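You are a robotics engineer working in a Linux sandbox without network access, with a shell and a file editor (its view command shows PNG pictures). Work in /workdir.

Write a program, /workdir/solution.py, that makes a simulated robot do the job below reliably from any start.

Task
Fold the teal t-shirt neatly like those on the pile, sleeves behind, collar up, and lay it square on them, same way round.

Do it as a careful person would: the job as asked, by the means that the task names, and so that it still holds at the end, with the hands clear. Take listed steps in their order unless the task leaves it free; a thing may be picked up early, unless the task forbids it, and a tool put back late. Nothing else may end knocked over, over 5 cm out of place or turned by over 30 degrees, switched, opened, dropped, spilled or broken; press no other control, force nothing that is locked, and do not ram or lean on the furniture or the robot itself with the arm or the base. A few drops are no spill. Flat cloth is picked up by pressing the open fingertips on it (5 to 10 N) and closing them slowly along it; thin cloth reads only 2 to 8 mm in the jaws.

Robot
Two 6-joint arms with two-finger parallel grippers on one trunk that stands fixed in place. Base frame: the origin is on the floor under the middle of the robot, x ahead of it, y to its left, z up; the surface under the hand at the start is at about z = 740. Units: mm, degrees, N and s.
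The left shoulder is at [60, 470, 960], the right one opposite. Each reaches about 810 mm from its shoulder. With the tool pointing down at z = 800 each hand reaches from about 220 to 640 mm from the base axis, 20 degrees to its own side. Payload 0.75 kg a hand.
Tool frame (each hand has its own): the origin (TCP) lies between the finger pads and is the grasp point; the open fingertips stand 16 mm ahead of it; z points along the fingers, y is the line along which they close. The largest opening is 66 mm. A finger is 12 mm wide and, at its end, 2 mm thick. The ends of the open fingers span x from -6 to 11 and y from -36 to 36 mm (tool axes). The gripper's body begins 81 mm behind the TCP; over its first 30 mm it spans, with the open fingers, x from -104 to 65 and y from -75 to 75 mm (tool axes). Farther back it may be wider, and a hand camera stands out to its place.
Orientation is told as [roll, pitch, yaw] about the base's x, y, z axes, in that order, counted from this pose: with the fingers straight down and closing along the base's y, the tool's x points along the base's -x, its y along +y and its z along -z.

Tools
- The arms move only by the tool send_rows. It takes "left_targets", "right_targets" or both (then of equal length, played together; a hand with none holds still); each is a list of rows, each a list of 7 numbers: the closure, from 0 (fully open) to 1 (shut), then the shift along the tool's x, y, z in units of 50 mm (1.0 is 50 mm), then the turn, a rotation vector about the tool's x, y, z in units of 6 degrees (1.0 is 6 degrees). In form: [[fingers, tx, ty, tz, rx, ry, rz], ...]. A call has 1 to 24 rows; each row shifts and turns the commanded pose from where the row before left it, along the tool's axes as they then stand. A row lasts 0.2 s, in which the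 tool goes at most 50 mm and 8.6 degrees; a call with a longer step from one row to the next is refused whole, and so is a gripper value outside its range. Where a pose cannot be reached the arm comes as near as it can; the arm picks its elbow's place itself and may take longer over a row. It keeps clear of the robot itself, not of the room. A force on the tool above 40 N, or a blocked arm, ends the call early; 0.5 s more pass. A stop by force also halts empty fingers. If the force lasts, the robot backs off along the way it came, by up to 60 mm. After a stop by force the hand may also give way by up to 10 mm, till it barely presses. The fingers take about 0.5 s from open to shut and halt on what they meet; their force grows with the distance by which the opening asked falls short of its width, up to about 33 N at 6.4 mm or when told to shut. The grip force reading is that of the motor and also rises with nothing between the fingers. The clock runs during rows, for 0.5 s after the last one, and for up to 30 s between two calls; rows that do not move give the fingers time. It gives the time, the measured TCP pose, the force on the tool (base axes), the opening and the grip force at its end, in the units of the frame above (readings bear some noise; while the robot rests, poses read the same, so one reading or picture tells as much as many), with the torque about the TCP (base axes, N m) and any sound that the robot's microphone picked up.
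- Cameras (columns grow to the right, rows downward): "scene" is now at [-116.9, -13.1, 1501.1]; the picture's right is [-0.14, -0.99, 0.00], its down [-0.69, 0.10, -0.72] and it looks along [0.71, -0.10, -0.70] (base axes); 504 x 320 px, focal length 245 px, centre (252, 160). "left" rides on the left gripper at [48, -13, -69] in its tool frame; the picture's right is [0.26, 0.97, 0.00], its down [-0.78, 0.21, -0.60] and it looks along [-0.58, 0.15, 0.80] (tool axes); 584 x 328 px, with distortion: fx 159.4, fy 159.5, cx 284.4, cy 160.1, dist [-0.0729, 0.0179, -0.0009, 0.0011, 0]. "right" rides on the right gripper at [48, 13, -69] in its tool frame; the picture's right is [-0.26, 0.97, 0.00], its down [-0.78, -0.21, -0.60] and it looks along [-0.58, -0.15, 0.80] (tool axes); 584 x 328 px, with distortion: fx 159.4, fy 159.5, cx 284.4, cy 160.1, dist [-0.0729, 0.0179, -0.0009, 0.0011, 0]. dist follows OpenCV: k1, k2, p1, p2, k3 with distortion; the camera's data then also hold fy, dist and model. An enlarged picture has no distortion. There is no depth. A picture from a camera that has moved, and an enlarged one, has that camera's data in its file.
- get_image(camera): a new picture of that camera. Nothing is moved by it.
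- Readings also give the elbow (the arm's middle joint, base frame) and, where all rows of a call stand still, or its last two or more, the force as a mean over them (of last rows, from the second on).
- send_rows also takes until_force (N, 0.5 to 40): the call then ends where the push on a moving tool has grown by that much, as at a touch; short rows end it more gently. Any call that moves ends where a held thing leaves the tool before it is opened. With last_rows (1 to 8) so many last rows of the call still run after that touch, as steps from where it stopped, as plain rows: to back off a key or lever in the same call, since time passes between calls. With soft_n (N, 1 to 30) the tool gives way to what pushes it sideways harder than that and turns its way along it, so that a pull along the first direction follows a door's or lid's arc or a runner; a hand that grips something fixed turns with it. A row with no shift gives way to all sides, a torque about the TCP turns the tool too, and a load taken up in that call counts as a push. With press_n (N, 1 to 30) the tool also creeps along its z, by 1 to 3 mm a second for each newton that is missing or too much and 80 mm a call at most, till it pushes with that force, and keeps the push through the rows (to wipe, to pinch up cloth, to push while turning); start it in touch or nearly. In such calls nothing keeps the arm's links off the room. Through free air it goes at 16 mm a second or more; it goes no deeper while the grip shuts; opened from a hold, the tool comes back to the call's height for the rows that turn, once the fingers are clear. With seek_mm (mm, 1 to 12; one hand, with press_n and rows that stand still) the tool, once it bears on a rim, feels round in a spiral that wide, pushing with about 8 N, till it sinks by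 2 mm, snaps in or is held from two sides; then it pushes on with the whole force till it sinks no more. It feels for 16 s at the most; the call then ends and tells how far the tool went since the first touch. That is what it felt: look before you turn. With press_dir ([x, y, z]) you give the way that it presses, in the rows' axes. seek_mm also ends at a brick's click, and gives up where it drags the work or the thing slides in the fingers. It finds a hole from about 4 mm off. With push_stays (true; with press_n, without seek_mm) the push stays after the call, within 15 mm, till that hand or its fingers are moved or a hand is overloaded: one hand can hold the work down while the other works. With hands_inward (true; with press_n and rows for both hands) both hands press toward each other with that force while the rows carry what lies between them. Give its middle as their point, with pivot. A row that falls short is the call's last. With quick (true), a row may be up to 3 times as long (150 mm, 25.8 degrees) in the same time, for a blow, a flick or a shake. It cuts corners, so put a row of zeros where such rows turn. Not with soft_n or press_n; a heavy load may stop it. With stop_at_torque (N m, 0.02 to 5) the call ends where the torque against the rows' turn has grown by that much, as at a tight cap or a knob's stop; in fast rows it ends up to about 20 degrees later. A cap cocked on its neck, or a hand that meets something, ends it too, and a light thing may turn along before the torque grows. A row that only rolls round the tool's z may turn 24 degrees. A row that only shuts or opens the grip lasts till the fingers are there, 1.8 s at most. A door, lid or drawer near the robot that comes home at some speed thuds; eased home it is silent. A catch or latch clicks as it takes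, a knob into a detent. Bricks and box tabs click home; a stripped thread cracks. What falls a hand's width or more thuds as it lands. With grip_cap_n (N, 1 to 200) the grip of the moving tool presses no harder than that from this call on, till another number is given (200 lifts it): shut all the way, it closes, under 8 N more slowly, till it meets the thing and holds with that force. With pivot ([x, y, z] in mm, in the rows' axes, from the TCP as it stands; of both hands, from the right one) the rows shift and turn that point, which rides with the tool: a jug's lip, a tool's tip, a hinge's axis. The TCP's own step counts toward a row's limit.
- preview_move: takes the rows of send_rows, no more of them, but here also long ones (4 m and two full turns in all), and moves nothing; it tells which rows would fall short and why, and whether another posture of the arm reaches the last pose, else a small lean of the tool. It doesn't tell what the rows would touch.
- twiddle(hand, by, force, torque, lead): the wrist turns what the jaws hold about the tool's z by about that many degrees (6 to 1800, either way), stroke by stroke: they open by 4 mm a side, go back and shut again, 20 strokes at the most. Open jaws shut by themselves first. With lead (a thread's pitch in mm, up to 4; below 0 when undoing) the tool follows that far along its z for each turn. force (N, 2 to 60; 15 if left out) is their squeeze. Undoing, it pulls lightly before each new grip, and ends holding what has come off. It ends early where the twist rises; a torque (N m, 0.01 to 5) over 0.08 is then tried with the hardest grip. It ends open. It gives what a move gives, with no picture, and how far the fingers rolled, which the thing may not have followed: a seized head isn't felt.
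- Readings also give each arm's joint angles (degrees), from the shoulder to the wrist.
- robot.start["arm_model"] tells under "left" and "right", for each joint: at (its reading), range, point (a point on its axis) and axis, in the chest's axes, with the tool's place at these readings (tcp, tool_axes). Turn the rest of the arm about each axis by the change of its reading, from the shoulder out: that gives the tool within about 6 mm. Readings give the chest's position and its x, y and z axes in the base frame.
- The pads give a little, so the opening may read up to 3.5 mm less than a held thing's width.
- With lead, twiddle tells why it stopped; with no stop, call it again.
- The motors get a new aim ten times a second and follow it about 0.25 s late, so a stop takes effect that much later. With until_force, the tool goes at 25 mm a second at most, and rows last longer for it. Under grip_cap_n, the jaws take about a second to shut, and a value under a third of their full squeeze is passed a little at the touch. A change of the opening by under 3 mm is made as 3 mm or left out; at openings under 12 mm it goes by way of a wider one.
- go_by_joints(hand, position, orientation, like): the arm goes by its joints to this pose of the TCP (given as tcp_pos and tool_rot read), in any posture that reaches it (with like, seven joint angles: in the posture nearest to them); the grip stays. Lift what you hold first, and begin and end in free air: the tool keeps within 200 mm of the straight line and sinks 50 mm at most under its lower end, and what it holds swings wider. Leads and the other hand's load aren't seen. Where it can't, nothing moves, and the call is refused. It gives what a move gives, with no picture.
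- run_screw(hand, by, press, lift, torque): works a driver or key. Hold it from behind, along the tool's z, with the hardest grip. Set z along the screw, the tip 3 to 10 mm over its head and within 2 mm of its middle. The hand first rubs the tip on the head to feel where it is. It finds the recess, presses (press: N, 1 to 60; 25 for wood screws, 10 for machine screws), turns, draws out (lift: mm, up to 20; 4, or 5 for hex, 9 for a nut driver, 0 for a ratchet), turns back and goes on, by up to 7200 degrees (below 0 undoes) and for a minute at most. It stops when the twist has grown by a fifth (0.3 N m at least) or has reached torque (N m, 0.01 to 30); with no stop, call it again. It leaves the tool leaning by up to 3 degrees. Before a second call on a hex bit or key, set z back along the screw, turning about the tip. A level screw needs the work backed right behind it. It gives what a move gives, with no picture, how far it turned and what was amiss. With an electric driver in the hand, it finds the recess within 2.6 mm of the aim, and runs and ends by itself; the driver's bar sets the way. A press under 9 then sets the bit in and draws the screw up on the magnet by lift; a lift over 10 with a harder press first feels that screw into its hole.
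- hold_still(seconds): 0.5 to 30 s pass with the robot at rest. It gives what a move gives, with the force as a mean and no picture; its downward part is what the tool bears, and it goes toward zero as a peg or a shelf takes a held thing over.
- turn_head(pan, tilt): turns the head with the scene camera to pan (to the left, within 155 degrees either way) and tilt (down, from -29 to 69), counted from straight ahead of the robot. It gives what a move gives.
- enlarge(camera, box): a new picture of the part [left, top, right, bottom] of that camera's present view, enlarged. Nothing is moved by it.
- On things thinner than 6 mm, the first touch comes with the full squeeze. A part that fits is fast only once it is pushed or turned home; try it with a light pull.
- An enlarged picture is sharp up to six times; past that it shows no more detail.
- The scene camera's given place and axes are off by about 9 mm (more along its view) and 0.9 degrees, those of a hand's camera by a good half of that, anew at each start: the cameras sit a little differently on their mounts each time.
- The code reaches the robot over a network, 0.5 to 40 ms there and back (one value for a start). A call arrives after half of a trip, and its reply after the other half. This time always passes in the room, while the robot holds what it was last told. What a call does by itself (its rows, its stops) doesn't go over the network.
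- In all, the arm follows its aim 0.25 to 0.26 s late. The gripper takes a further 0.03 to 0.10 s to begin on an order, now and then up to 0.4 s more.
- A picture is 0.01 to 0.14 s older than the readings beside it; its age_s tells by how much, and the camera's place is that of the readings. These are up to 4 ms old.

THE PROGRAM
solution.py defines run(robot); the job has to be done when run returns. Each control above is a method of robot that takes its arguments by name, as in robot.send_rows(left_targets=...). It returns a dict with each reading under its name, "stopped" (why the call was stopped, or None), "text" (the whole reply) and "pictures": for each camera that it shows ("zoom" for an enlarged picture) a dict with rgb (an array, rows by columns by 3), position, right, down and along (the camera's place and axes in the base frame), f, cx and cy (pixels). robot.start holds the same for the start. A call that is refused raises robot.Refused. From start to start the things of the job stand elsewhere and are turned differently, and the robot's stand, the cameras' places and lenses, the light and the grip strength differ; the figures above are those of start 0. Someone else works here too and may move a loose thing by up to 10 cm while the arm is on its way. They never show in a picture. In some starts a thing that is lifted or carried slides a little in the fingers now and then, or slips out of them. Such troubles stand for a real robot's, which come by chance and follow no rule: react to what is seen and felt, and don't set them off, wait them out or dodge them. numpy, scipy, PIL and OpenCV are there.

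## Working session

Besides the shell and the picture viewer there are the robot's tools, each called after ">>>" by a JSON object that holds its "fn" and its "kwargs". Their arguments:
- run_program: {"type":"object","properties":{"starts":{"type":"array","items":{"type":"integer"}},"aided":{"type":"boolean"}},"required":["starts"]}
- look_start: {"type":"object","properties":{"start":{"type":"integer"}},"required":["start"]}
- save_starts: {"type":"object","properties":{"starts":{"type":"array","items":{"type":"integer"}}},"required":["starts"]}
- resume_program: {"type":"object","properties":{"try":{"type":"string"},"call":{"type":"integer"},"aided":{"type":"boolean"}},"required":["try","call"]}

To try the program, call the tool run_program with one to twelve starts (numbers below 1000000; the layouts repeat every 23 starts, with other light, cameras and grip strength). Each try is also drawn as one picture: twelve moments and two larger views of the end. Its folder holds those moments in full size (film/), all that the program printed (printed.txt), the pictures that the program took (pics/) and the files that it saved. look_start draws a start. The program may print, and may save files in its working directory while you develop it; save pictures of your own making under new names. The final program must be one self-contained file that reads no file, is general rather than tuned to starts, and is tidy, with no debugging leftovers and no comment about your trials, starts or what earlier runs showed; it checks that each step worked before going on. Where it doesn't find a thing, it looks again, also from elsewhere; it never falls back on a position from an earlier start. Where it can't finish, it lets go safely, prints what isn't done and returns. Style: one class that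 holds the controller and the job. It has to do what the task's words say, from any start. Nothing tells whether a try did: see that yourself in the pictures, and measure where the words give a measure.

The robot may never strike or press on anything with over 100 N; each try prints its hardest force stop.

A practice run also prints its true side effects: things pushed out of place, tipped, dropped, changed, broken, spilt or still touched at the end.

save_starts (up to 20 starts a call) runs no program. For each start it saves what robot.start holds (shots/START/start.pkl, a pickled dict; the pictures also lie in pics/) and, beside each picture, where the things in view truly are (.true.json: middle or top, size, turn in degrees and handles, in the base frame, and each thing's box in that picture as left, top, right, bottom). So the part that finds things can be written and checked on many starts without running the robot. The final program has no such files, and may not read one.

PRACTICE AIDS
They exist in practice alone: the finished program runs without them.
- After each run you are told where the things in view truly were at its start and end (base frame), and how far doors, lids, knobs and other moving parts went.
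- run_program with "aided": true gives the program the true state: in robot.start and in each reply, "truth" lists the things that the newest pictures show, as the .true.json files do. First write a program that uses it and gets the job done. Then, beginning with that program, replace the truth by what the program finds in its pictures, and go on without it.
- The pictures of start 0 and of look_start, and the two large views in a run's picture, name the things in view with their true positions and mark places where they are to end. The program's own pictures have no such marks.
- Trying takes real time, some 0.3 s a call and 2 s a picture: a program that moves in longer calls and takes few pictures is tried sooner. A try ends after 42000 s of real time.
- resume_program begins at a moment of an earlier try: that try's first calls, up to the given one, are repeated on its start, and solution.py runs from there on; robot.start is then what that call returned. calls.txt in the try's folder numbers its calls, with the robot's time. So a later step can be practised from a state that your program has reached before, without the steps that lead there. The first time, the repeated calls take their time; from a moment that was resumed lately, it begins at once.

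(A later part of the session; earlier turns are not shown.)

```bash
cd /workdir; cat dev/src/c_see.py dev/src/d_pile.py
```

```text
    # ---------------------------------------------------------------- seeing

    def camera(self, picture, mount=None):
        """The 3 x 4 matrix of a picture, corrected for how the camera sits on its mount."""
        mount = self.mount if mount is None else mount
        axes = np.array([picture[k] for k in ('right', 'down', 'along')], float)
        place = np.array(picture['position']) + mount[3:] @ axes
        axes = Rotation.from_rotvec(np.radians(mount[:3])).as_matrix() @ axes
        lens = np.array([[picture['f'], 0, picture['cx'] - .5], [0, picture['f'], picture['cy'] - .5], [0, 0, 1]])
        return lens @ np.c_[axes, -axes @ place]

    def pixels(self, picture, points, mount=None):
        matrix = self.camera(picture, mount)
        seen = np.asarray(points, float) @ matrix[:, :3].T + matrix[:, 3]
        return seen[..., :2] / seen[..., 2:]

    def turn_head(self, pan, tilt):
        if (pan, tilt) != self.head:
            self.head, self.reply = (pan, tilt), self.robot.turn_head(pan=pan, tilt=tilt)
        self.overview = self.robot.get_image(camera='scene')['pictures']['scene']

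    def photograph(self, low, high, z=TABLE):
        """An enlarged picture of the level rectangle between two corners."""
        spots = self.pixels(self.overview, [(x, y, z) for x in (low[0], high[0]) for y in (low[1], high[1])])
        size = self.overview['rgb'].shape[1::-1]
        box = [*np.clip(spots.min(0), 0, size), *np.clip(spots.max(0) + 1, 0, size)]
        reply = self.robot.enlarge(camera='scene', box=[int(v) for v in box])
        self.truth = reply.get('truth', [])  #DEV
        return reply['pictures']['zoom']

    def from_above(self, picture, z):
        """The picture laid onto the plane at height z, with the table's white as 1."""
        plane = np.array([[0, 1, MAP_ORIGIN[0]], [1, 0, MAP_ORIGIN[1]], [0, 0, z], [0, 0, 1]])
        view = cv2.warpPerspective(picture['rgb'], self.camera(picture) @ plane, MAP_SHAPE[::-1],
                                   flags=cv2.INTER_LINEAR | cv2.WARP_INVERSE_MAP)
        return (cv2.GaussianBlur(view, (0, 0), 1) / self.white).astype(np.float32)

    @staticmethod
    def disc(radius):
        return cv2.getStructuringElement(cv2.MORPH_ELLIPSE, (2 * radius + 1,) * 2)

    def blob(self, mask):
        """The largest patch of a mask, with its holes filled."""
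        mask = cv2.morphologyEx(mask.astype(np.uint8), cv2.MORPH_OPEN, self.disc(2))
        mask = cv2.morphologyEx(mask, cv2.MORPH_CLOSE, self.disc(3))
        outlines = cv2.findContours(mask, cv2.RETR_EXTERNAL, cv2.CHAIN_APPROX_NONE)[0]
        return cv2.drawContours(np.zeros_like(mask), sorted(outlines, key=cv2.contourArea)[-1:], -1, 1, -1) > 0

    @staticmethod
    def points(mask):
        return np.argwhere(mask) + MAP_ORIGIN

    @staticmethod
    def holds(mask, points):
        """Whether the mask is set at each of the points."""
        index = np.clip(np.round(np.asarray(points) - MAP_ORIGIN).astype(int), 0, np.subtract(MAP_SHAPE, 1))
        return mask[index[..., 0], index[..., 1]]

    @staticmethod
    def teal(view):
        red, green, blue = np.moveaxis(view, -1, 0)
        return (red < .8 * green) & (blue > .92 * green) & (blue < 1.4 * green + .02) & (green > .025)

    @staticmethod
    def colourfulness(view):
        return 1 - view.min(-1) / (view.max(-1) + 1e-3)

    def survey_table(self):
        """Takes the table's colour and outline; returns where it is bare."""
        self.white = np.ones(3)
        view = self.from_above(self.overview, TABLE)
        self.white = np.median(view[160:620, 170:1070].reshape(-1, 3), 0)
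        view = cv2.GaussianBlur(view / self.white, (0, 0), 3)
        bare = (self.colourfulness(view) < .1) & (view[..., 1] > .55)
        bare[:int(NEAREST - MAP_ORIGIN[0]) - 10] = False
        bare = cv2.morphologyEx(bare.astype(np.uint8), cv2.MORPH_OPEN, self.disc(15)) > 0
        left, top, width, height = cv2.boundingRect(self.blob(bare).astype(np.uint8))
        self.near = max(NEAREST, top + MAP_ORIGIN[0] + 8)
        self.table = np.zeros(MAP_SHAPE, bool)
        self.table[top * (self.near > NEAREST + 15):top + height, left:left + width] = True
        self.log('table', top + MAP_ORIGIN[0], top + height + MAP_ORIGIN[0], left + MAP_ORIGIN[1], left + width + MAP_ORIGIN[1], self.white)  #DEV
        return bare & self.table

    def sight_fingertip(self, hand):
        """Where the shut fingertips are and where a picture shows them, if it does."""
        place, axes = self.measured(hand)
        picture = self.photograph(place[:2] - 70, place[:2] + 70, place[2])
        expected, behind = self.pixels(picture, [place, place - 40 * axes[:, 2]])
        scale = np.linalg.norm(expected - behind)
        image = cv2.GaussianBlur(picture['rgb'], (0, 0), 1) / self.white
        dark = (image[..., 1] < .68 * np.percentile(image[..., 1], 75)) & (self.colourfulness(image) < .25)
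        finger = np.argwhere(self.blob(dark))[:, ::-1]
        finger = finger[np.linalg.norm(finger - expected, axis=1) < 1.6 * scale]
        if len(finger) < 200:
            return None
        ahead = finger @ (expected - behind) / scale
        seen = finger[ahead > ahead.max() - 3].mean(0)
        return (picture, place, seen, scale / 40) if np.linalg.norm(seen - expected) < 1.3 * scale else None

    def calibrate(self):
        """Finds how the head camera sits on its mount from the sight of the fingertips."""
        self.turn_head(*HEAD_POSES[0])
        room = cv2.distanceTransform(self.survey_table().astype(np.uint8), cv2.DIST_L2, 5)
        eye, z = np.array(self.overview['position']), TABLE + 95
        spots = {h: [] for h in HANDS}
        for h, wish in itertools.product(HANDS, ((290, 300), (520, 330), (500, 90))):
            grid = np.array([(x, SIDE[h] * y) for x in range(280, 560, 20) for y in range(60, 420, 20)], float)
            backdrop = eye[:2] + (grid - eye[:2]) * (eye[2] - TABLE) / (eye[2] - z)
            cost = np.linalg.norm(grid * [1, SIDE[h]] - wish, axis=1) + 20 * np.maximum(0, 60 - self.holds(room, backdrop))
            spots[h].append([*grid[np.argmin(cost)], z])
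        sights = []
        for pair in zip(*spots.values()):
            self.move({h: self.pose(h, spot, self.tool(-90 * SIDE[h], 25)) for h, spot in zip(HANDS, pair)}, opening=0)
            sights += filter(None, map(self.sight_fingertip, HANDS))

        def misfit(mount):
            errors = [(self.pixels(picture, place, mount) - seen) / scale / 3 for picture, place, seen, scale in sights]
            return np.concatenate([*errors, mount[:3] / .7, mount[3:] / 6])

        self.mount = least_squares(misfit, np.zeros(6), loss='soft_l1').x
        self.log('mount', self.mount, 'res', misfit(self.mount)[:-6] * 3)  #DEV
        self.park()

    def search(self, name, colours, z):
        """A close view from above of the thing with these colours, and its mask. The head tries several angles."""
        for head in HEAD_POSES:
            self.turn_head(*head)
            points = self.points(self.blob(colours(self.from_above(self.overview, z)) & self.table))
            if len(points) > 8000:
                picture = self.photograph(points.min(0) - 35, points.max(0) + 35, z)
                self.picture = picture  #DEV
                view = self.from_above(picture, z)
                mask = self.blob(colours(view) & self.table)
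                if mask.sum() > 8000:
                    return view, mask
        raise RuntimeError(f'{name} is not to be seen')

    def rectangle(self, points):
        """Middle, azimuth of the longer side, and (length, width) of the rectangle around points."""
        middle, size, azimuth = cv2.minAreaRect(points.astype(np.float32))
        return np.array(middle), azimuth + 90 * (size[1] > size[0]), np.array(sorted(size)[::-1])

    # ---------------------------------------------------------------- the pile

    def find_pile(self):
        """Looks where the pile lies. A view in which it is partly hidden doesn't count."""
        view, pile = self.search('the pile', lambda view: (self.colourfulness(view) > .35) & ~self.teal(view) & (view.max(-1) > .2),
                                 TABLE + PILE_HEIGHT - 9)
        tint = view / (view.sum(-1, keepdims=True) + 1e-3)
        alike = np.linalg.norm(tint - np.median(tint[pile], 0), axis=-1) < .12
        top = self.blob(alike & pile)
        middle, azimuth, size = self.rectangle(self.points(top))
        printed = self.points(top & ~alike)
        if len(printed) and (printed.mean(0) - middle) @ self.way(azimuth) > 0:
            azimuth = self.wrap(azimuth + 180)
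        if self.pile is None or np.abs(size + 9 - PILE_SIZE).max() < 16:
            self.pile = middle + 5 * self.way(azimuth), azimuth
        self.log('pile', self.pile[0], self.pile[1], size, self.true('red'), self.true('blue'))  #DEV

    def on_pile(self, places):
        """Places as lengths along and across the pile, from its middle."""
        return (places - self.pile[0]) @ self.frame(self.pile[1]).T

    def ground(self, place):
        """The place with the height of what the shirt lies on there."""
        return np.append(place, TABLE + PILE_HEIGHT * np.all(np.abs(self.on_pile(place)) < PILE_SIZE / 2 + 15))

    def lane(self, half=145.):
        """The y at which a shirt that is held twice this wide stays clear of the pile."""
        return max(60., self.pile[0][1] + np.abs(self.frame(self.pile[1])[:, 1]) @ PILE_SIZE / 2 + 32 + max(half, 145))

    def can_push(self, contacts, headings, shirt):
        """Whether the right hand has reach and room at each place, and at the one behind it where it would come down."""
        places = np.array([contacts, contacts - STAND_OFF * self.way(headings).T])
        reach = np.linalg.norm(places - SHOULDER['right'][:2], axis=-1)
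        room = places[..., 0] - 50 * np.cos(np.radians(headings)).clip(0) > NEAREST + 10
        free = shirt is None or self.beyond(shirt, places.reshape(-1, 2)).reshape(2, -1) > 45
        return room & free & (reach < 640) & (reach > 190) & self.holds(self.table, places)

    def plan_push(self, cost, shirt, for_good):
        """The arc, pushed from one of the pile's sides, that lowers the cost most: contacts, headings, and the pile after it.

        Unless the pile is moved for good, the arc must be one that can be pushed the other way too.
        """
        middle, azimuth = self.pile
        best = cost(middle[None], np.array([azimuth]))[0] - 4, None
        for quarter, drift, bend in itertools.product(range(4), np.linspace(-.15, .15, 7), np.linspace(-.24, .24, 25)):
            depth, half = PILE_SIZE[::-1] / 2 if quarter % 2 else PILE_SIZE / 2
            turning, drifting = -PILE_GYRATION ** 2 * np.radians(bend), -depth * drift
            if abs(turning + drifting) > half - 45:
                continue
            turns = azimuth + bend * np.arange(10., 280., 5.)
            headings = turns + 90 * quarter
            ahead, left = self.way(headings).T, self.way(headings + 90).T
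            middles = middle + np.cumsum(ahead + drift * left, 0) * 5 + 5 * (ahead[0] + drift * left[0])
            contacts = middles - (depth + 7) * ahead + np.clip(turning + drifting, 60 - half, half - 60) * left
            opposite = middles + (depth + 7) * ahead + np.clip(turning - drifting, 60 - half, half - 60) * left
            pushing, starting = self.can_push(contacts, headings, shirt)
            allowed = np.logical_and.accumulate(pushing) & starting[0] & (for_good | self.can_push(opposite, headings + 180, None).all(0))
            costs = np.where(allowed, cost(middles, turns) + 20 * abs(drift) + 20 * abs(bend) + 6 * (quarter == 2), np.inf)
            last = int(np.argmin(costs))
            if costs[last] < best[0]:
                best = costs[last], (contacts[:last + 1], headings[:last + 1], (middles[last], turns[last]))
        return best[1]

    def push(self, contacts, headings):
        """Pushes low on the pile's side with the right hand's spread fingertips."""
        hand, halfway = 'right', len(contacts) // 2
        off = self.wrap(headings[halfway] - self.azimuth(contacts[halfway] - SHOULDER[hand][:2]))
        tools = [self.tool(heading, 22) if abs(off) <= 90 else self.tool(heading + 180, -26) for heading in headings]
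        self.touch_down({hand: ([*(contacts[0] - STAND_OFF * self.way(headings[0])), TABLE], tools[0])}, JAWS, 2)
        level = self.measured(hand)[0][2] + 3
        self.move(self.shifted([hand], [0, 0, 9]))
        stops = list(zip(contacts + 5 * self.way(headings).T, tools))[::-4][::-1]
        for stage in [stops[first:first + 3] for first in range(0, len(stops), 3)] + [stops[-1:]]:
            lag = np.clip(self.aim[hand][0] - self.measured(hand)[0], -15, 15)
            self.move(*[{hand: self.pose(hand, [*place, level] + lag, axes)} for place, axes in stage], step=25)
            self.say('pushing')  #DEV
        self.say('pushed')  #DEV
        self.move({hand: self.pose(hand, self.aim[hand][0] + [*(-35 * self.way(headings[-1])), 15], tools[-1])})
        self.park([hand])

    def move_pile(self, cost, enough, find, shirt, for_good):
        """Pushes the pile, keeping off the shirt, until it lies well enough; returns the number of pushes."""
        for pushes in range(6):
            plan = None if enough(*self.pile) else self.plan_push(cost, shirt, for_good)
            if plan is None:
                return pushes
            self.home = self.home or self.pile
            contacts, headings, self.pile = plan
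            self.log('push', contacts[0], contacts[-1], headings[0], headings[-1], *self.pile)  #DEV
            self.push(contacts, headings)
            find()
        return 6

    def out_of_reach(self, middles, azimuths):
        """By how much a pile lies too far off for folding a shirt onto it with both hands."""
        def at(along, across):
            return middles + along * self.way(azimuths).T + across * self.way(azimuths + 90).T

        return np.max([np.linalg.norm(at(-90, -113) - SHOULDER['left'][:2], axis=-1) - 790,
                       np.linalg.norm(at(72, 78) - SHOULDER['right'][:2], axis=-1) - 705,
                       self.near - at(-90, 78)[..., 0], 3 * (np.abs(self.wrap(azimuths + 25)) - 35)], 0)

    def displacement(self, middles, azimuths):
        middle, azimuth = self.home or self.pile
        return np.hypot(np.linalg.norm(middles - middle, axis=-1), 1.6 * self.wrap(azimuths - azimuth))

    def fetch_pile(self, shirt):
        """Pushes the pile up beside the shirt, where both hands reach all of it. True if it was pushed."""
        rim = np.array([(along, across) for along in (-1, -.5, 0, .5, 1) for across in (-1, 1)]) * PILE_SIZE / 2

        def cost(middles, azimuths):
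            rims = middles + rim[:, :1, None] * self.way(azimuths).T + rim[:, 1:, None] * self.way(azimuths + 90).T
            room = self.beyond(shirt, rims.reshape(-1, 2)).reshape(len(rim), -1).min(0)
            return (np.maximum(0, self.out_of_reach(middles, azimuths) + 20) + 2 * np.maximum(0, 20 - room)
                    + .1 * self.displacement(middles, azimuths))

        self.find_pile()
        pushes = self.move_pile(cost, lambda *pile: self.out_of_reach(*pile) < 0, self.find_pile, shirt, for_good=False)
        if self.out_of_reach(*self.pile) > 25:
            raise RuntimeError('the pile cannot be brought within reach of both hands')
        return pushes > 0

    def return_pile(self, find, shirt=None):
        """Pushes the pile back to where it lay. True if it is there."""
        self.move_pile(self.displacement, lambda *pile: self.displacement(*pile) < 24, find, shirt, for_good=True)
        return self.displacement(*self.pile) < 42
```

```bash
cd /workdir; cat dev/src/e_shirt.py dev/src/f_hold.py
```

```text
    # ---------------------------------------------------------------- seeing the shirt

    def look(self, z=TABLE + 4):
        """The shirt from above: its points, the distance from its outline, and the points of its print."""
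        view, mask = self.search('the teal t-shirt', self.teal, z)
        points = self.points(mask)
        inside = cv2.distanceTransform(mask.astype(np.uint8), cv2.DIST_L2, 5)
        outside = cv2.distanceTransform((~mask).astype(np.uint8), cv2.DIST_L2, 5)
        printed = (view[..., 0] > 1.9 * np.median(view[..., 0][mask])) & (view[..., 0] > .75 * view[..., 1]) & (inside > 6)
        shirt = SimpleNamespace(view=view, mask=mask, points=points, distance=outside - inside, print_mask=printed,
                                printed=self.points(printed), front_up=printed.sum() > 2500)
        self.shots += 1; import pickle; pickle.dump((self.picture, self.mount, self.white, self.true('teal'), z), open(f'look{self.shots:02d}.pkl', 'wb'))  #DEV
        self.log('look', self.shots, 'area', len(points), 'print', len(shirt.printed), self.true('teal'))  #DEV
        return shirt

    @staticmethod
    def beyond(shirt, places):
        """How far outside the shirt's outline each place is; negative inside."""
        return map_coordinates(shirt.distance, (np.atleast_2d(places) - MAP_ORIGIN).T, order=1, mode='nearest')

    def edge(self, shirt, start, azimuth):
        """Where a line from a place on the shirt leaves it."""
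        line = start + np.arange(500)[:, None] * self.way(azimuth)
        return line[np.argmax(self.beyond(shirt, line) > 0)]

    def fit(self, shirt, end):
        """Lays the outline of a smooth shirt, whose lower edge lies about at end, over the seen one."""
        across = np.linspace(-135, 135, 11)
        top = np.c_[np.interp(np.abs(.9 * across), *SHOULDER_LINE), .9 * across]

        def gaps(pose):
            sides = [(along, side) for side in (BODY, -BODY) for along in np.arange(end + 15, max(end + 30, -75), 30)]
            marks = np.vstack([top, np.c_[np.full(11, pose[3]), across], sides])
            found = self.beyond(shirt, pose[:2] + marks @ self.frame(pose[2]))
            if end > HEM:       # the hem may show beyond the shoulders
                found[:11] -= found[:11].clip(top[:, 0] - COLLAR, 0)
            return found

        def misfit(pose):
            astray = (shirt.printed.mean(0) - pose[:2]) / 1.5 if len(shirt.printed) > 300 else np.zeros(2)
            return np.r_[gaps(pose), astray, (pose[3] - end) / 10]

        guesses = [[*(shirt.points.mean(0) - (COLLAR + end) / 2 * self.way(azimuth)), azimuth, end] for azimuth in range(-180, 180, 30)]
        best = min((least_squares(misfit, guess, loss='soft_l1', f_scale=6, x_scale=[1, 1, .3, 1], max_nfev=25) for guess in guesses),
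                   key=lambda result: result.cost).x
        errors = np.abs(gaps(best))
        self.log('fit', best, 'mean', errors.mean(), *[np.round(v).astype(int).tolist() for v in np.split(gaps(best), [11, 22])])  #DEV
        return SimpleNamespace(origin=best[:2], azimuth=self.wrap(best[2]), end=best[3], worst=errors.max(), mean=errors.mean())

    def tips(self, shirt):
        """The corners and flaps that stick out of the shirt: rows of x, y and how far they do."""
        radius = min(55, -.75 * shirt.distance.min())
        proud = (cv2.distanceTransform((shirt.distance > -radius).astype(np.uint8), cv2.DIST_L2, 5) - radius) * shirt.mask
        count, labels = cv2.connectedComponents((proud > 4).astype(np.uint8))
        patches = [labels == label for label in range(1, count)]
        return np.array([[*np.average(self.points(patch), 0, proud[patch] ** 2), proud[patch].max()] for patch in patches]).reshape(-1, 3)

    def depth(self):
        """How far from an edge to pinch; it varies after a miss."""
        return 17 + self.misses % 3 * 5

    def inset(self, shirt, place, hand):
        """The nearest place deep enough inside the outline to pinch, within the hand's reach if that is close."""
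        deep = self.points(shirt.distance <= max(-self.depth(), shirt.distance.min() + 3))
        deep = deep[deep[:, 0] >= min(self.near + 6, deep[:, 0].max())]
        far = np.linalg.norm(deep - SHOULDER[hand][:2], axis=1) > 698
        return deep[np.argmin(np.linalg.norm(deep - place, axis=1) + 35 * far)]

    def packet(self):
        """The shirt on the pile, with the middle and azimuth of the rectangle around it."""
        packet = self.look(PACKET_LEVEL)
        packet.middle, azimuth, _ = self.rectangle(packet.points)
        packet.azimuth = self.pile[1] + self.wrap(azimuth - self.pile[1], 90)
        self.log('packet', packet.middle, packet.azimuth, self.true('red'), self.true('blue'))  #DEV
        return packet

    def faults(self, packet):
        """What is wrong with the shirt as it lies on the pile."""
        placed = self.on_pile(packet.points)
        points, printed = ((places - packet.middle) @ self.frame(packet.azimuth).T for places in (packet.points, packet.printed))
        size = np.ptp(points, axis=0)
        sides = [[self.edge(packet, packet.middle + step * self.way(packet.azimuth + turn + 90), packet.azimuth + turn)
                  for step in range(-70, 71, 10)] for turn in (90, 180, 270)]
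        sticking_out = max(size[turn % 180 // 90] / 2 - np.median((side - packet.middle) @ self.way(packet.azimuth + turn))
                           for turn, side in zip((90, 180, 270), sides))
        shade = np.log(cv2.GaussianBlur(packet.view[..., 2], (0, 0), 2) + 1e-3)
        plain = (packet.distance < -16) & (cv2.dilate(packet.print_mask.astype(np.uint8), self.disc(14)) == 0)
        wrinkles = np.abs(shade - cv2.GaussianBlur(shade, (0, 0), 6))[plain].mean()
        checks = {'its size is not that of the pile': np.abs(size - PILE_SIZE).max() > 23,
                  'its edges are off those of the pile': np.abs([placed.max(0) - PILE_SIZE / 2, placed.min(0) + PILE_SIZE / 2]).max() > 22,
                  'it is not square': len(points) < .83 * size.prod() or abs(packet.azimuth - self.pile[1]) > 9,
                  'a part sticks out': sticking_out > 15,
                  'it is wrinkled': wrinkles > .0225,
                  'its front is not in the middle on top': len(printed) < 2800 or np.abs(printed.mean(0) - [-25, 0]).max() > 21}
        self.log('faults', size, 'edges', placed.min(0) + PILE_SIZE / 2, placed.max(0) - PILE_SIZE / 2, 'fill', 100 * len(points) / size.prod(), 'out', sticking_out, 'wr', wrinkles * 1000, 'print', len(printed), printed.mean(0), [k for k, v in checks.items() if v])  #DEV
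        return [fault for fault, found in checks.items() if found]

    # ---------------------------------------------------------------- holding cloth

    def stances(self, hand, place, ridge=0., weight=0.):
        """The tool axes with which a hand can pinch at a place, each with a cost for leaning and missing the ridge."""
        outward = self.azimuth(place - SHOULDER[hand])
        found = []
        for off, lean in itertools.product(np.arange(-90, 90, 7.5), range(0, 43, 3)):
            axes = self.tool(outward + self.wrap(ridge + off - outward, 180), lean)
            if self.strain(hand, place - [0, 0, 8], axes[:, 2]) <= -2:
                found.append((lean ** 2 / 30 + weight * abs(off), axes))
        return found

    def stand(self, places, ridge, weight):
        """The best poses for pinching at places, hand: (x, y, z), that keep the grippers apart; or None."""
        choices = itertools.product(*(self.stances(h, place, ridge, weight) for h, place in places.items()))
        for choice in sorted(choices, key=lambda choice: sum(cost for cost, _ in choice)):
            poses = {h: (place, axes) for (h, place), (_, axes) in zip(places.items(), choice)}
            if len(poses) == 1 or self.gap(poses) > 22:
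                return poses
        return None

    def holding(self):
        return [h for h in HANDS if self.opening[h] == 0 and self.reply[h + '_grip_width'] > 1.1]

    def pinch(self, poses, force=6, draw=9):
        """Presses the open fingertips on the cloth and shuts them. False, with the hands parked, if they miss it.

        A leaning hand tends to skid as it shuts, so it is drawn back a little.
        """
        self.log('pinch', *[np.r_[p[:2], self.azimuth(a[:, 1]) - 90, np.degrees(np.arccos(min(1, -a[2, 2])))] for p, a in poses.values()])  #DEV
        self.touch_down(poses, 46, force)
        shut = {h: (self.aim[h][0] + [*(-draw * axes[:2, 2]), -1], self.aim[h][1]) for h, (_, axes) in poses.items()}
        for _ in range(3):
            if self.move(shut, opening=0, press_n=force):
                break
        self.say('pinched')  #DEV
        self.move(self.shifted(poses, [0, 0, 4]), rows=3)
        self.say('eased')  #DEV
        self.yaw = {h: self.azimuth(axes[:, 1]) - 90 - self.bar()[3] for h, (_, axes) in poses.items()}
        if len(self.holding()) == len(poses):
            return True
        self.misses += 1
        self.release()
        return False

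    def release(self):
        for _ in range(3):
            if self.move(self.shifted(HANDS, [0, 0, 2]), rows=3, opening=28):
                break
        self.move({h: self.pose(h, place - 50 * axes[:, 2] + [0, 0, 25], axes) for h, (place, axes) in self.aim.items()})
        self.park()
        self.ends = []

    def bar(self):
        """The line between the hands: x, y, z of its middle, its azimuth and half its length."""
        left, right = (self.aim[h][0] for h in HANDS)
        return np.array([*(left + right) / 2, self.azimuth(left - right), np.linalg.norm((left - right)[:2]) / 2])

    def carry(self, *stops, step=46., steady=None, **options):
        """Takes the bar through stops, each a dict of what changes. True if both hands still hold."""
        sag = {h: np.clip(self.aim[h][0][2] - self.measured(h)[0][2], 0, 30) for h in HANDS}
        now, legs = self.bar() - [0, 0, np.mean(list(sag.values())), 0, 0], []
        for stop in stops:
            change = np.array([stop.get(name, value) for name, value in zip(('x', 'y', 'z', 'azimuth', 'half'), now)]) - now
            change[3] = self.wrap(change[3])
            way = np.linalg.norm(change[:3]) + abs(np.radians(change[3])) * now[4] + abs(change[4])
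            count = int(np.ceil(max(way / step, abs(change[3]) / 7, 1)))
            for x, y, z, azimuth, half in now + np.outer(np.arange(1, count + 1) / count, change):
                for lean in range(0, 46, 3):
                    poses = {h: self.pose(h, [*([x, y] + SIDE[h] * half * self.way(azimuth)), z + sag[h]],
                                          self.tilt(azimuth, -SIDE[h] * lean) @ self.tool(azimuth + self.yaw[h])) for h in HANDS}
                    if self.gap(poses) > 26:
                        break
                if steady:
                    poses = self.steady_poses({h: poses[h][0] for h in HANDS}, azimuth, *steady)
                legs.append(poses)
            now = now + change
        done = self.move(*legs, step=49.5, **options)
        self.say('carried')  #DEV
        return done and len(self.holding()) == 2

    def steady_poses(self, places, azimuth, along, across):
        a, b = (v.reshape(-1, 1) for v in np.meshgrid(np.arange(-70, 71, 4), np.arange(-68, 69, 4)))
        options = []
        for h in HANDS:
            axes = self.tilt(azimuth + 90, b) @ self.tilt(azimuth, a) @ self.tool(azimuth + self.yaw[h])
            low = places[h][2] + (axes[:, 2] @ GRIPPER.T).min(1)
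            cost = ((1 if h == 'left' else .3) * (a[:, 0] - along * (h == 'left')) ** 2 + (.15 if h == 'left' else .5) * (b[:, 0] - across) ** 2
                    + 500 * self.strain(h, places[h], axes[..., 2]).clip(0) + 200 * (TABLE + 70 - low).clip(0))
            options.append([(cost[i], axes[i]) for i in np.argsort(cost)[:1 if h == 'left' else 900]])
        for (_, left), (_, right) in itertools.product(*options):
            poses = {'left': (places['left'], left), 'right': (places['right'], right)}
            if self.gap(poses) > 24:
                break
        return poses

    def stretch(self, least, most):
        """Draws the hands apart until the cloth between them is taut, which it hardly is below least."""
        for attempt in range(4):
            before, azimuth = dict(self.aim), self.bar()[3]
            self.carry({'half': most}, step=15, until_force=7)
            outward = np.append(self.way(azimuth), 0)
            gains = [(self.aim[h][0] - before[h][0]) @ outward for h in HANDS]
            self.aim = {h: (before[h][0] + gain * outward, self.aim[h][1]) for h, gain in zip(HANDS, gains)}
            self.log('taut', self.bar()[4])  #DEV
            if len(self.holding()) < 2 or self.bar()[4] > least or attempt and gains[0] - gains[1] < 12:
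                break
        return len(self.holding()) == 2

    def set_down(self):
        """Lays down whatever is still held, drawing it out along the table, and lets go."""
        holding = self.holding()
        if len(holding) == 2:
            self.carry({'z': TABLE + 400}, {'x': 280, 'y': self.lane(), 'azimuth': 90}, {'x': 520, 'z': TABLE + 14})
        elif holding:
            hand, other = holding[0], HANDS[holding[0] == 'left']
            place, axes = self.aim[hand][0], self.tool(self.azimuth(self.aim[hand][1][:, 1]) - 90)
            self.move(self.shifted([other], [0, 90 * SIDE[other], 60]), opening=28)
            self.park([other])
            path = np.vstack([np.linspace(place, [*place[:2], TABLE + 480], 7)[1:],
                              np.linspace([*place[:2], TABLE + 480], [320, 170, TABLE + 480], 7)[1:],
                              np.linspace([320, 170, TABLE + 440], [520, self.lane() - 60, TABLE + 30], 12)])
            self.move(*[{hand: self.pose(hand, place, axes)} for place in path])
        self.release()

    def let_go(self, laid):
        """Lets go where the hands are if the shirt was laid, else sets it down first."""
        if laid:
            self.release()
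        else:
            self.set_down()
        return laid
```

```bash
cd /workdir; cat dev/src/g_job.py
```

```text
    # ---------------------------------------------------------------- shaking the shirt out

    def pairs(self, shirt, flat):
        """Places for both hands to hang the shirt by, the most promising first, each pair with its kind.

        Hung by its hem or by its sleeves a shirt falls smooth. Where neither shows, one end of the last
        hold is paired with a tip that then hung free, which leads from corner to corner.
        """
        def either_way(*places):
            return [(dict(zip(hands, places)), 'tips') for hands in (HANDS, HANDS[::-1])]

        def outermost(direction):
            return shirt.points[np.argmax(shirt.points @ direction)]

        ahead, left = self.frame(flat.azimuth)
        if flat.mean < 9 and flat.end < HEM + 18:
            hem = [flat.origin + flat.end * ahead + SIDE[h] * BODY * (left if shirt.front_up else -left) for h in HANDS]
            yield dict(zip(HANDS, hem)), 'hem'
            yield dict(zip(HANDS[::-1], hem)), 'crossed hem'
        if flat.mean < 9 and flat.end < HEM + 90:
            yield from either_way(outermost(.3 * ahead + left), outermost(.3 * ahead - left))
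        hem = [outermost([-1, SIDE[h]]) for h in HANDS]
        straight = np.abs(self.beyond(shirt, np.linspace(*hem, 12)) + 18).max() < 36
        if straight and abs(np.linalg.norm(hem[0] - hem[1]) - 2 * BODY) < 40 and len(shirt.points) > 68000:
            yield dict(zip(HANDS, hem)), 'hem'
        tips = self.tips(shirt)
        if self.ends:
            aside = np.abs((tips[:, :2] - self.ends[0]) @ self.way(self.azimuth(self.ends[1] - self.ends[0]) + 90))
            for tip, end in itertools.product(tips[np.argsort(-aside - 3 * tips[:, 2])][:2, :2], self.ends):
                if min(np.linalg.norm(tip - self.ends, axis=1)) > 90:
                    yield from either_way(tip, end)
        tips = tips[tips[:, 2] > 8]
        if len(tips) < 2:
            tips = np.array([[*outermost(self.way(azimuth)), 0] for azimuth in range(0, 360, 15)])
        if len(shirt.points) < 50000:
            yield {h: tips[np.argmax(SIDE[h] * tips[:, 1] - .35 * tips[:, 0] + 2 * tips[:, 2].clip(0, 25)), :2] for h in HANDS}, 'tips'
        apart = np.linalg.norm(tips[:, None, :2] - tips[:, :2], axis=-1) + tips[:, 2] + tips[:, 2:]
        yield from either_way(*tips[list(np.unravel_index(np.argmax(apart), apart.shape)), :2])

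    def grasp(self, shirt, pair, kind):
        """Poses for pinching the shirt just inside a pair of places, or None."""
        places = {h: self.ground(self.inset(shirt, place, h)) for h, place in pair.items()}
        across = places['left'] - places['right']
        if across[1] < -60 or np.linalg.norm(across) < 120:
            return None
        return self.stand(places, self.azimuth(across) - 90 * (kind != 'tips'), .4)

    def pull(self, shirt, pair):
        """Pulls the one of two places that is worse to get at toward where its hand reaches well."""
        places = dict(zip(HANDS, sorted(pair.values(), key=lambda place: -place[1])))
        needy = max(HANDS, key=lambda h: np.linalg.norm(places[h] - SHOULDER[h][:2]))
        goal = np.array([400, self.lane() + (160 if needy == 'left' else -90)])
        for place in np.linspace(places[needy], goal, 12):
            hand = min(HANDS, key=lambda h: np.linalg.norm(place - SHOULDER[h][:2]))
            place = self.ground(self.inset(shirt, place, hand))
            poses = self.stand({hand: place}, 0, 0)
            if poses:
                by = goal - place[:2]
                by *= min(1, 130 / np.linalg.norm(by))
                if self.pinch(poses):
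                    self.move(*[{hand: self.pose(hand, place + [*share * by, height], poses[hand][1])}
                                for share, height in ((.2, 30), (.5, 35), (.8, 30), (1, 14))], step=30)
                    self.release()
                return

    def hang(self, poses, kind):
        """Pinches the shirt, hangs it up and stretches it. False, with the hands parked, if that fails."""
        if not self.pinch(poses):
            return False
        raised = {'x': 380, 'y': self.lane(), 'z': TABLE + 440, 'azimuth': 90, 'half': self.bar()[4] + 4}
        if self.carry({'x': 400, 'z': TABLE + 220}, raised) and self.stretch(*((210, 260) if kind == 'tips' else (130, 156))):
            return True
        return self.let_go(False)

    def lay_out(self, away):
        """Draws the hanging shirt out over the table, away from the robot or toward it. True if that went well."""
        half = self.bar()[4] - 3
        drop = float(np.interp(half, [160, 215], [395, 285]))
        y = self.lane(half)
        if away:
            first, last = 200, min(300 + drop, 60 + np.sqrt(705 ** 2 - (y - half + 470) ** 2))
        else:
            first, last = min(700, 60 + np.sqrt(750 ** 2 - (y - half + 470) ** 2)), self.near + 32
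        ahead = np.sign(last - first)
        return (self.carry({'x': first, 'y': y, 'z': TABLE + drop + 35, 'half': half})
                and self.carry({'z': TABLE + drop + 5}, {'x': last - 35 * ahead, 'z': TABLE + 30}, {'x': last, 'z': TABLE + 10}))

    def change_hands(self):
        """Sets the held hem down crosswise and hangs the shirt up again with each hand at the other's corner."""
        y = max(-40, self.lane() - 135)
        laid = self.carry({'x': 400, 'y': 190, 'z': TABLE + 400, 'azimuth': 0, 'half': self.bar()[4] - 3},
                          {'z': TABLE + 190 - y}, {'y': y + 30, 'z': TABLE + 30}, {'y': y, 'z': TABLE + 10})
        pair = {h: self.aim[other][0][:2] for h, other in zip(HANDS, HANDS[::-1])}
        poses = self.let_go(laid) and self.grasp(self.look(), pair, 'hem')
        return poses and self.hang(poses, 'hem')

    def shake_out(self, shirt, flat):
        """Takes the shirt a step nearer to lying smooth, with its front up and its collar far."""
        for pair, kind in self.pairs(shirt, flat):
            poses = self.grasp(shirt, pair, kind)
            if poses:
                break
        else:
            self.pull(shirt, pair)
            return
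        self.log('shake', kind, pair, len(self.ends))  #DEV
        if self.hang(poses, kind) and (kind != 'crossed hem' or self.change_hands()):
            laid = self.lay_out(away=kind == 'tips')
            ends = [self.aim[h][0][:2] for h in pair]
            self.ends = ends if self.let_go(laid) else []

    def take_off(self):
        """Lifts the shirt off the pile by its collar end and sets it down on the table."""
        place = self.inset(self.look(PACKET_LEVEL - 8), self.pile[0] + 100 * self.way(self.pile[1]), 'right')
        poses = self.stand({'right': self.ground(place)}, self.pile[1], .2)
        if poses and self.pinch(poses):
            self.set_down()

    # ---------------------------------------------------------------- folding

    def crease_grasp(self, shirt, flat):
        """Poses at both ends of the cross crease; None unless the shirt lies smooth, front up and collar far."""
        if not (shirt.front_up and abs(flat.azimuth) < 20 and flat.mean < 5.5 and flat.worst < 22 and flat.end < HEM + 18):
            return None
        ahead, left = self.frame(flat.azimuth)
        below = flat.origin + (CREASE - 30) * ahead         # clear of the sleeves
        places = {h: self.edge(shirt, below, flat.azimuth + 90 * SIDE[h]) + 30 * ahead - (self.depth() + 1) * SIDE[h] * left for h in HANDS}
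        return self.stand({h: np.append(place, TABLE) for h, place in places.items()}, flat.azimuth + 90, 1)

    def fold_across(self, poses):
        """Hangs the shirt from its middle and lays it down with the hem half under and the collar to the right."""
        if self.pinch(poses):
            self.let_go(self.carry({'z': TABLE + 120}, {'x': 420, 'y': 50, 'z': TABLE + 290, 'azimuth': 70})
                        and self.stretch(138, 160)
                        and self.carry({'x': 418, 'y': -110, 'azimuth': 0, 'z': TABLE + 275, 'half': self.bar()[4] - 3})
                        and self.carry({'z': TABLE + 215}, {'y': -20, 'z': TABLE + 172}, {'y': 150, 'z': TABLE + 40},
                                       {'y': 195, 'z': TABLE + 12}, step=35))

    def side_grasp(self, shirt, halved):
        """Poses at both ends of the left fold line; None unless the shirt lies neatly halved with its collar to the right."""
        if not (shirt.front_up and abs(halved.azimuth + 90) < 20 and halved.mean < 4.5 and halved.worst < 22 and abs(halved.end - CREASE) < 26):
            return None
        ahead, left = self.frame(halved.azimuth)
        line = halved.origin + FOLD * left
        places = {'left': self.edge(shirt, line, halved.azimuth + 180) + (self.depth() - 1) * ahead,
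                  'right': line + (COLLAR - 29 - self.depth()) * ahead}
        return self.stand({h: np.append(place, TABLE) for h, place in places.items()}, halved.azimuth, 1.5)

    def fold_onto_pile(self, poses, halved):
        """Hangs the halved shirt from its left fold line and lays it on the pile with both sides under. True if it did."""
        left, right = (poses[h][0][:2] for h in HANDS)
        along = ((left + right) / 2 - halved.origin) @ self.way(halved.azimuth) - (COLLAR + halved.end) / 2 + 10
        half = np.linalg.norm(left - right) / 2

        def over(across, height):
            middle, azimuth = self.pile
            return dict(zip('xy', middle + np.array([along, across]) @ self.frame(azimuth)),
                        z=TABLE + PILE_HEIGHT + height, azimuth=azimuth + 180)

        if not self.pinch(poses, 9, 0):
            return False
        if self.reply['right_grip_width'] < 3.6:
            self.move(self.shifted(HANDS, [0, 0, 2]), rows=3, opening=50)
            if not self.pinch(poses, 12, 0):
                return False
        held = self.carry({'x': 460, 'z': TABLE + 150}, {'x': 420, 'y': 100, 'z': TABLE + 375})
        self.aim = {h: (np.append(self.measured(h)[0][:2], place[2]), axes) for h, (place, axes) in self.aim.items()}
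        held = held and self.carry({'half': half + 10}, step=15)
        self.truth = self.robot.enlarge(camera='scene', box=[170, 70, 300, 200]).get('truth', []); self.log('hanging', half, self.true('teal'))  #DEV
        self.find_pile()

        def snap(tag):
            picture = self.photograph(self.pile[0] - 150, self.pile[0] + 150, TABLE + 90)
            cv2.imwrite(f'lay_{tag}.jpg', picture['rgb'][:, :, ::-1])

        def yawed(stop, by):
            return {**stop, 'azimuth': stop['azimuth'] + by}

        start = [over(58, 308), over(-48, 218)]
        back = [[over(-60, 124), over(15, 56)], [over(32, 42), over(75, 22)]]
        plain = [start, [over(-113, 150)], *back]
        film = [[over(58, 308), over(-48, 218)], [over(-113, 150)], [over(-60, 124)], [over(-20, 88)], [over(32, 42)], [over(75, 22)]]
        tests = [('old', film, None, 25), ('steady', film, (-22, 0), 25),
                 ('drag', [[over(75, 300), over(25, 226), over(-50, 204)], [over(-113, 150)], *back], (-22, 0), 25),
                 ('deep', [start, [over(-122, 120)], [over(-60, 108), over(15, 62)], back[1]], (-22, 0), 25),
                 ('arc', [start, [over(-113, 150)], [over(-55, 150), over(5, 112)], [over(50, 62), over(75, 22)]], (-22, 0), 25),
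                 ('low', [start, [over(-105, 140)], [over(-90, 85), over(-30, 45)], [over(30, 32), over(75, 22)]], (-22, 0), 25),
                 ('yaw', [[start[0], yawed(start[1], 4)], [yawed(over(-110, 150), 8)], [yawed(back[0][0], 8), yawed(back[0][1], 5)], back[1]], (-22, 0), 25),
                 ('point', plain, (-22, 35), 25),
                 ('fast', [sum(plain, [])], (-22, 0), 46),
                 ('old2', plain, None, 25)]
        for name, path, steady, step in tests:
            self.log('test', name)
            if not self.carry(over(75, 330), steady=steady):
                break
            for k, stops in enumerate(path):
                self.carry(*stops, step=step, steady=steady)
                if path is film:
                    snap(f'{name}{k}')
            self.faults(self.packet())
            if name != 'old2':
                self.carry(over(45, 150), steady=steady)
        self.release()
        return True

    def fold(self):
        """Works the shirt from however it lies until it is laid on the pile, looking before each step."""
        for _ in range(8):
            shirt = self.look()
            if self.beyond(shirt, self.pile[0]) < 50:
                self.take_off()
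                continue
            halved, flat = self.fit(shirt, CREASE), self.fit(shirt, HEM)
            if poses := self.side_grasp(shirt, halved):
                if not self.fetch_pile(shirt) and self.fold_onto_pile(poses, halved):
                    return
            elif poses := self.crease_grasp(shirt, flat):
                self.fold_across(poses)
            else:
                self.find_pile()
                self.shake_out(shirt, flat)
        raise RuntimeError('the t-shirt could not be folded')

    # ---------------------------------------------------------------- the job

    def job(self):
        """Folds the shirt, again if it comes out badly, and puts the pile back. Returns what is left wrong."""
        self.park()
        self.calibrate()
        self.find_pile()
        for _ in range(1):
            self.fold()
            packet = self.packet()
            faults = self.faults(packet)
            if not faults:
                break
        offset, turn = self.frame(packet.azimuth) @ (self.pile[0] - packet.middle), self.pile[1] - packet.azimuth

        def follow_pile():
            seen = self.packet()
            self.pile = seen.middle + offset @ self.frame(seen.azimuth), seen.azimuth + turn

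        back = self.return_pile(follow_pile)
        return [f'the t-shirt is on the pile, but {fault}' for fault in faults] + ['the pile is not back in its place'] * (not back)

    def run(self):
        self.variant = int(self.robot.start['left_tcp_pos'][0] * 10) // 4 % 2; self.log('variant', self.variant)  #DEV
        try:
            undone = self.job()
        except (RuntimeError, self.robot.Refused) as trouble:
            undone = [str(trouble)]
            with suppress(RuntimeError, self.robot.Refused):
                self.set_down()
                if self.home:
                    self.return_pile(self.find_pile, self.look())
        for what in undone:
            print('Not done:', what)
```

View /workdir/start0/pics/000_scene.png

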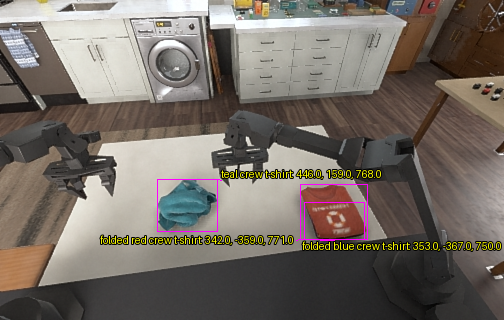

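```bash
cd /workdir; ls; ls dev; ls tries 2>/dev/null | tail -30; cat dev/strip.py; cat dev/held.py; cat dev/neat.py
```

```text
__pycache__
dev
pics
runs
shots
solution.py
start0
build.sh
c1.py
decide.py
e1.py
e10.py
e11.py
e2.py
e3.py
e4.py
e5.py
e6.py
e7.py
e8.py
e9.py
fin.py
flow.py
h.py
hang.py
held.py
lib.py
looks.py
m1.py
mock.py
mock2.py
mont.py
neat.py
off.py
ortho.py
plan.py
pushes.py
rev.py
sdat.py
seq.py
show.sh
src
src_025
src_026
src_027
strip.py
sum.py
tang.py
tests.py
vis.py
x.sh
import sys;sys.path.insert(0,'/workdir/dev')
from sdat import *
def sq(im,n=300):
    h,w=im.shape[:2]; m=min(h,w); return cv2.resize(im[(h-m)//2:(h-m)//2+m,(w-m)//2:(w-m)//2+m],(n,n),interpolation=cv2.INTER_AREA)
def lit(im):
    return np.clip(255*(im/255.)**.7,0,255).astype(np.uint8)
ims=[]
for e in events(sys.argv[1]):
    if sys.argv[2]!='all' and e.tag not in sys.argv[2].split(','): continue
    a=sq(LK.one(e.before,auto=215)); b=sq(lit(cv2.imread(e.hang))) if e.hang else a*0; c=sq(LK.one(e.after,auto=160))
    cv2.putText(b,e.tag,(4,22),0,.8,(0,0,255),2); ims+=[a,b,c]
mont(ims,cols=int(sys.argv[3]) if len(sys.argv)>3 else 6,w=int(sys.argv[4]) if len(sys.argv)>4 else 300)
import sys;sys.path.insert(0,'/workdir/dev')
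from sdat import *
for run in sys.argv[1:]:
  for e in events(run):
    i=[k for k,l in enumerate(e.L) if '] hanging' in l][0]
    if '{' not in e.L[i]: print(run,e.tag,'no truth'); continue
    T=ast.literal_eval('{'+e.L[i].split('{',1)[1]); C=state([l for l in e.L[:i] if '] carried' in l][-1]); E=state([l for l in e.L if '] eased' in l][-1])
    l,r=C[0][0].astype(float),C[1][0].astype(float); u=(r-l)[:2]/np.linalg.norm((r-l)[:2]); n=np.array([-u[1],u[0]])
    loc=lambda p:[int((p[:2]-l[:2])@u),int((p[:2]-l[:2])@n),int(p[2]-(l[2]+r[2])/2)]
    oc=np.array(T['own_corners'])
    print(run,e.tag,'w',E[0][3],E[1][3],'>',C[0][3],C[1][3],'span',round(np.linalg.norm(r-l)),'hemL',loc(oc[0]),'hemR',loc(oc[1]),'neck',loc(np.array(T['neck'])),'c',loc(np.array(T['centre'])))
import sys;sys.path.insert(0,'/workdir/dev')
from off import *
import ast
def shirt_of(fn):
    pic,mount,white,T,z=pickle.load(open(fn,'rb')); f=folder(mount,white)
    f.photograph=lambda *a,**k:pic; f.overview=pic; f.turn_head=lambda *a,**k:None
    cwd=os.getcwd(); os.chdir('/tmp'); sh=f.look(z); os.chdir(cwd); return f,sh,T
def packets(run):
    for d in sorted(glob.glob(f'/workdir/runs/{run}_*'),key=lambda d:int(re.search(r'start(\d+)',d)[1])):
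        L=open(d+'/log.txt').read().split('\n'); last=None
        for i,l in enumerate(L):
            m=re.search(r'\] pile (\[.*?\]) (\S+)',l)
            if m: last=(np.array(ast.literal_eval(m[1])),float(m[2]))
            if '] packet' in l and last is not None:
                n=int([k for k in L[:i] if '] look' in k][-1].split('look ')[1].split()[0]); yield d,f'{d}/look{n:02d}.pkl',last; last=None
if __name__=='__main__':
  ims=[]
  for run in sys.argv[1:]:
    for d,fn,pile in packets(run):
        f,sh,T=shirt_of(fn); mid,az,size=f.rectangle(sh.points); az=pile[1]+f.wrap(az-pile[1],90); F=f.frame(az)
        loc=(sh.points-mid)@F.T; pr=(sh.printed-mid)@F.T; size=np.ptp(loc,axis=0)
        out=[]
        for ax,sg in ((0,1),(0,-1),(1,1),(1,-1)):
            b=np.round(loc[:,1-ax]/4).astype(int); prof=np.array([(sg*loc[b==k,ax]).max() for k in range(int(-size[1-ax]*.4/4),int(size[1-ax]*.4/4)+1)])
            out.append((sg*loc[:,ax]).max()-np.median(prof))
        g=np.log(cv2.GaussianBlur(sh.view[...,2],(0,0),2)+1e-3); band=np.abs(g-cv2.GaussianBlur(g,(0,0),6))
        pm=np.zeros(S.MAP_SHAPE,np.uint8); idx=(sh.printed-S.MAP_ORIGIN).astype(int); pm[idx[:,0],idx[:,1]]=1
        inner=(sh.distance<-16)&(cv2.dilate(pm,f.disc(14))==0)
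        txt=f"{d[-11:].replace('_start',':').lstrip('/')} {size.round().astype(int)} fill {len(loc)/size.prod():.2f} out {np.round(out).astype(int)} print {len(pr)} {pr.mean(0).round()} ext {(np.percentile(pr,99,0)-np.percentile(pr,1,0)).round()} wr {band[inner].mean()*100:.1f} {(band[inner]>.05).mean():.2f}"
        print(txt)
        M=np.array([[-F[1,1],-F[0,1],0],[-F[1,0],-F[0,0],0]]); c=(mid-S.MAP_ORIGIN)[::-1]; M[:,2]=c-M[:,:2]@[150,150]
        v=sh.view*np.clip(.5/np.median(sh.view[sh.mask][:,1]),1,3); im=cv2.warpAffine(np.clip(v*230,0,255).astype(np.uint8)[:,:,::-1],M,(300,300),flags=cv2.WARP_INVERSE_MAP|cv2.INTER_LINEAR)
        q=pile[0]+np.array([[1,1],[1,-1],[-1,-1],[-1,1]])*[114.5,94.5]@f.frame(pile[1]); q=150-((q-mid)@F.T)[:,::-1]
        cv2.polylines(im,[q.round().astype(int)],True,(0,255,255),1); cv2.putText(im,txt.split(' ')[0],(3,14),0,.5,(0,0,255),1); ims.append(im)
  mont(ims,cols=min(5,len(ims)),w=330)
```

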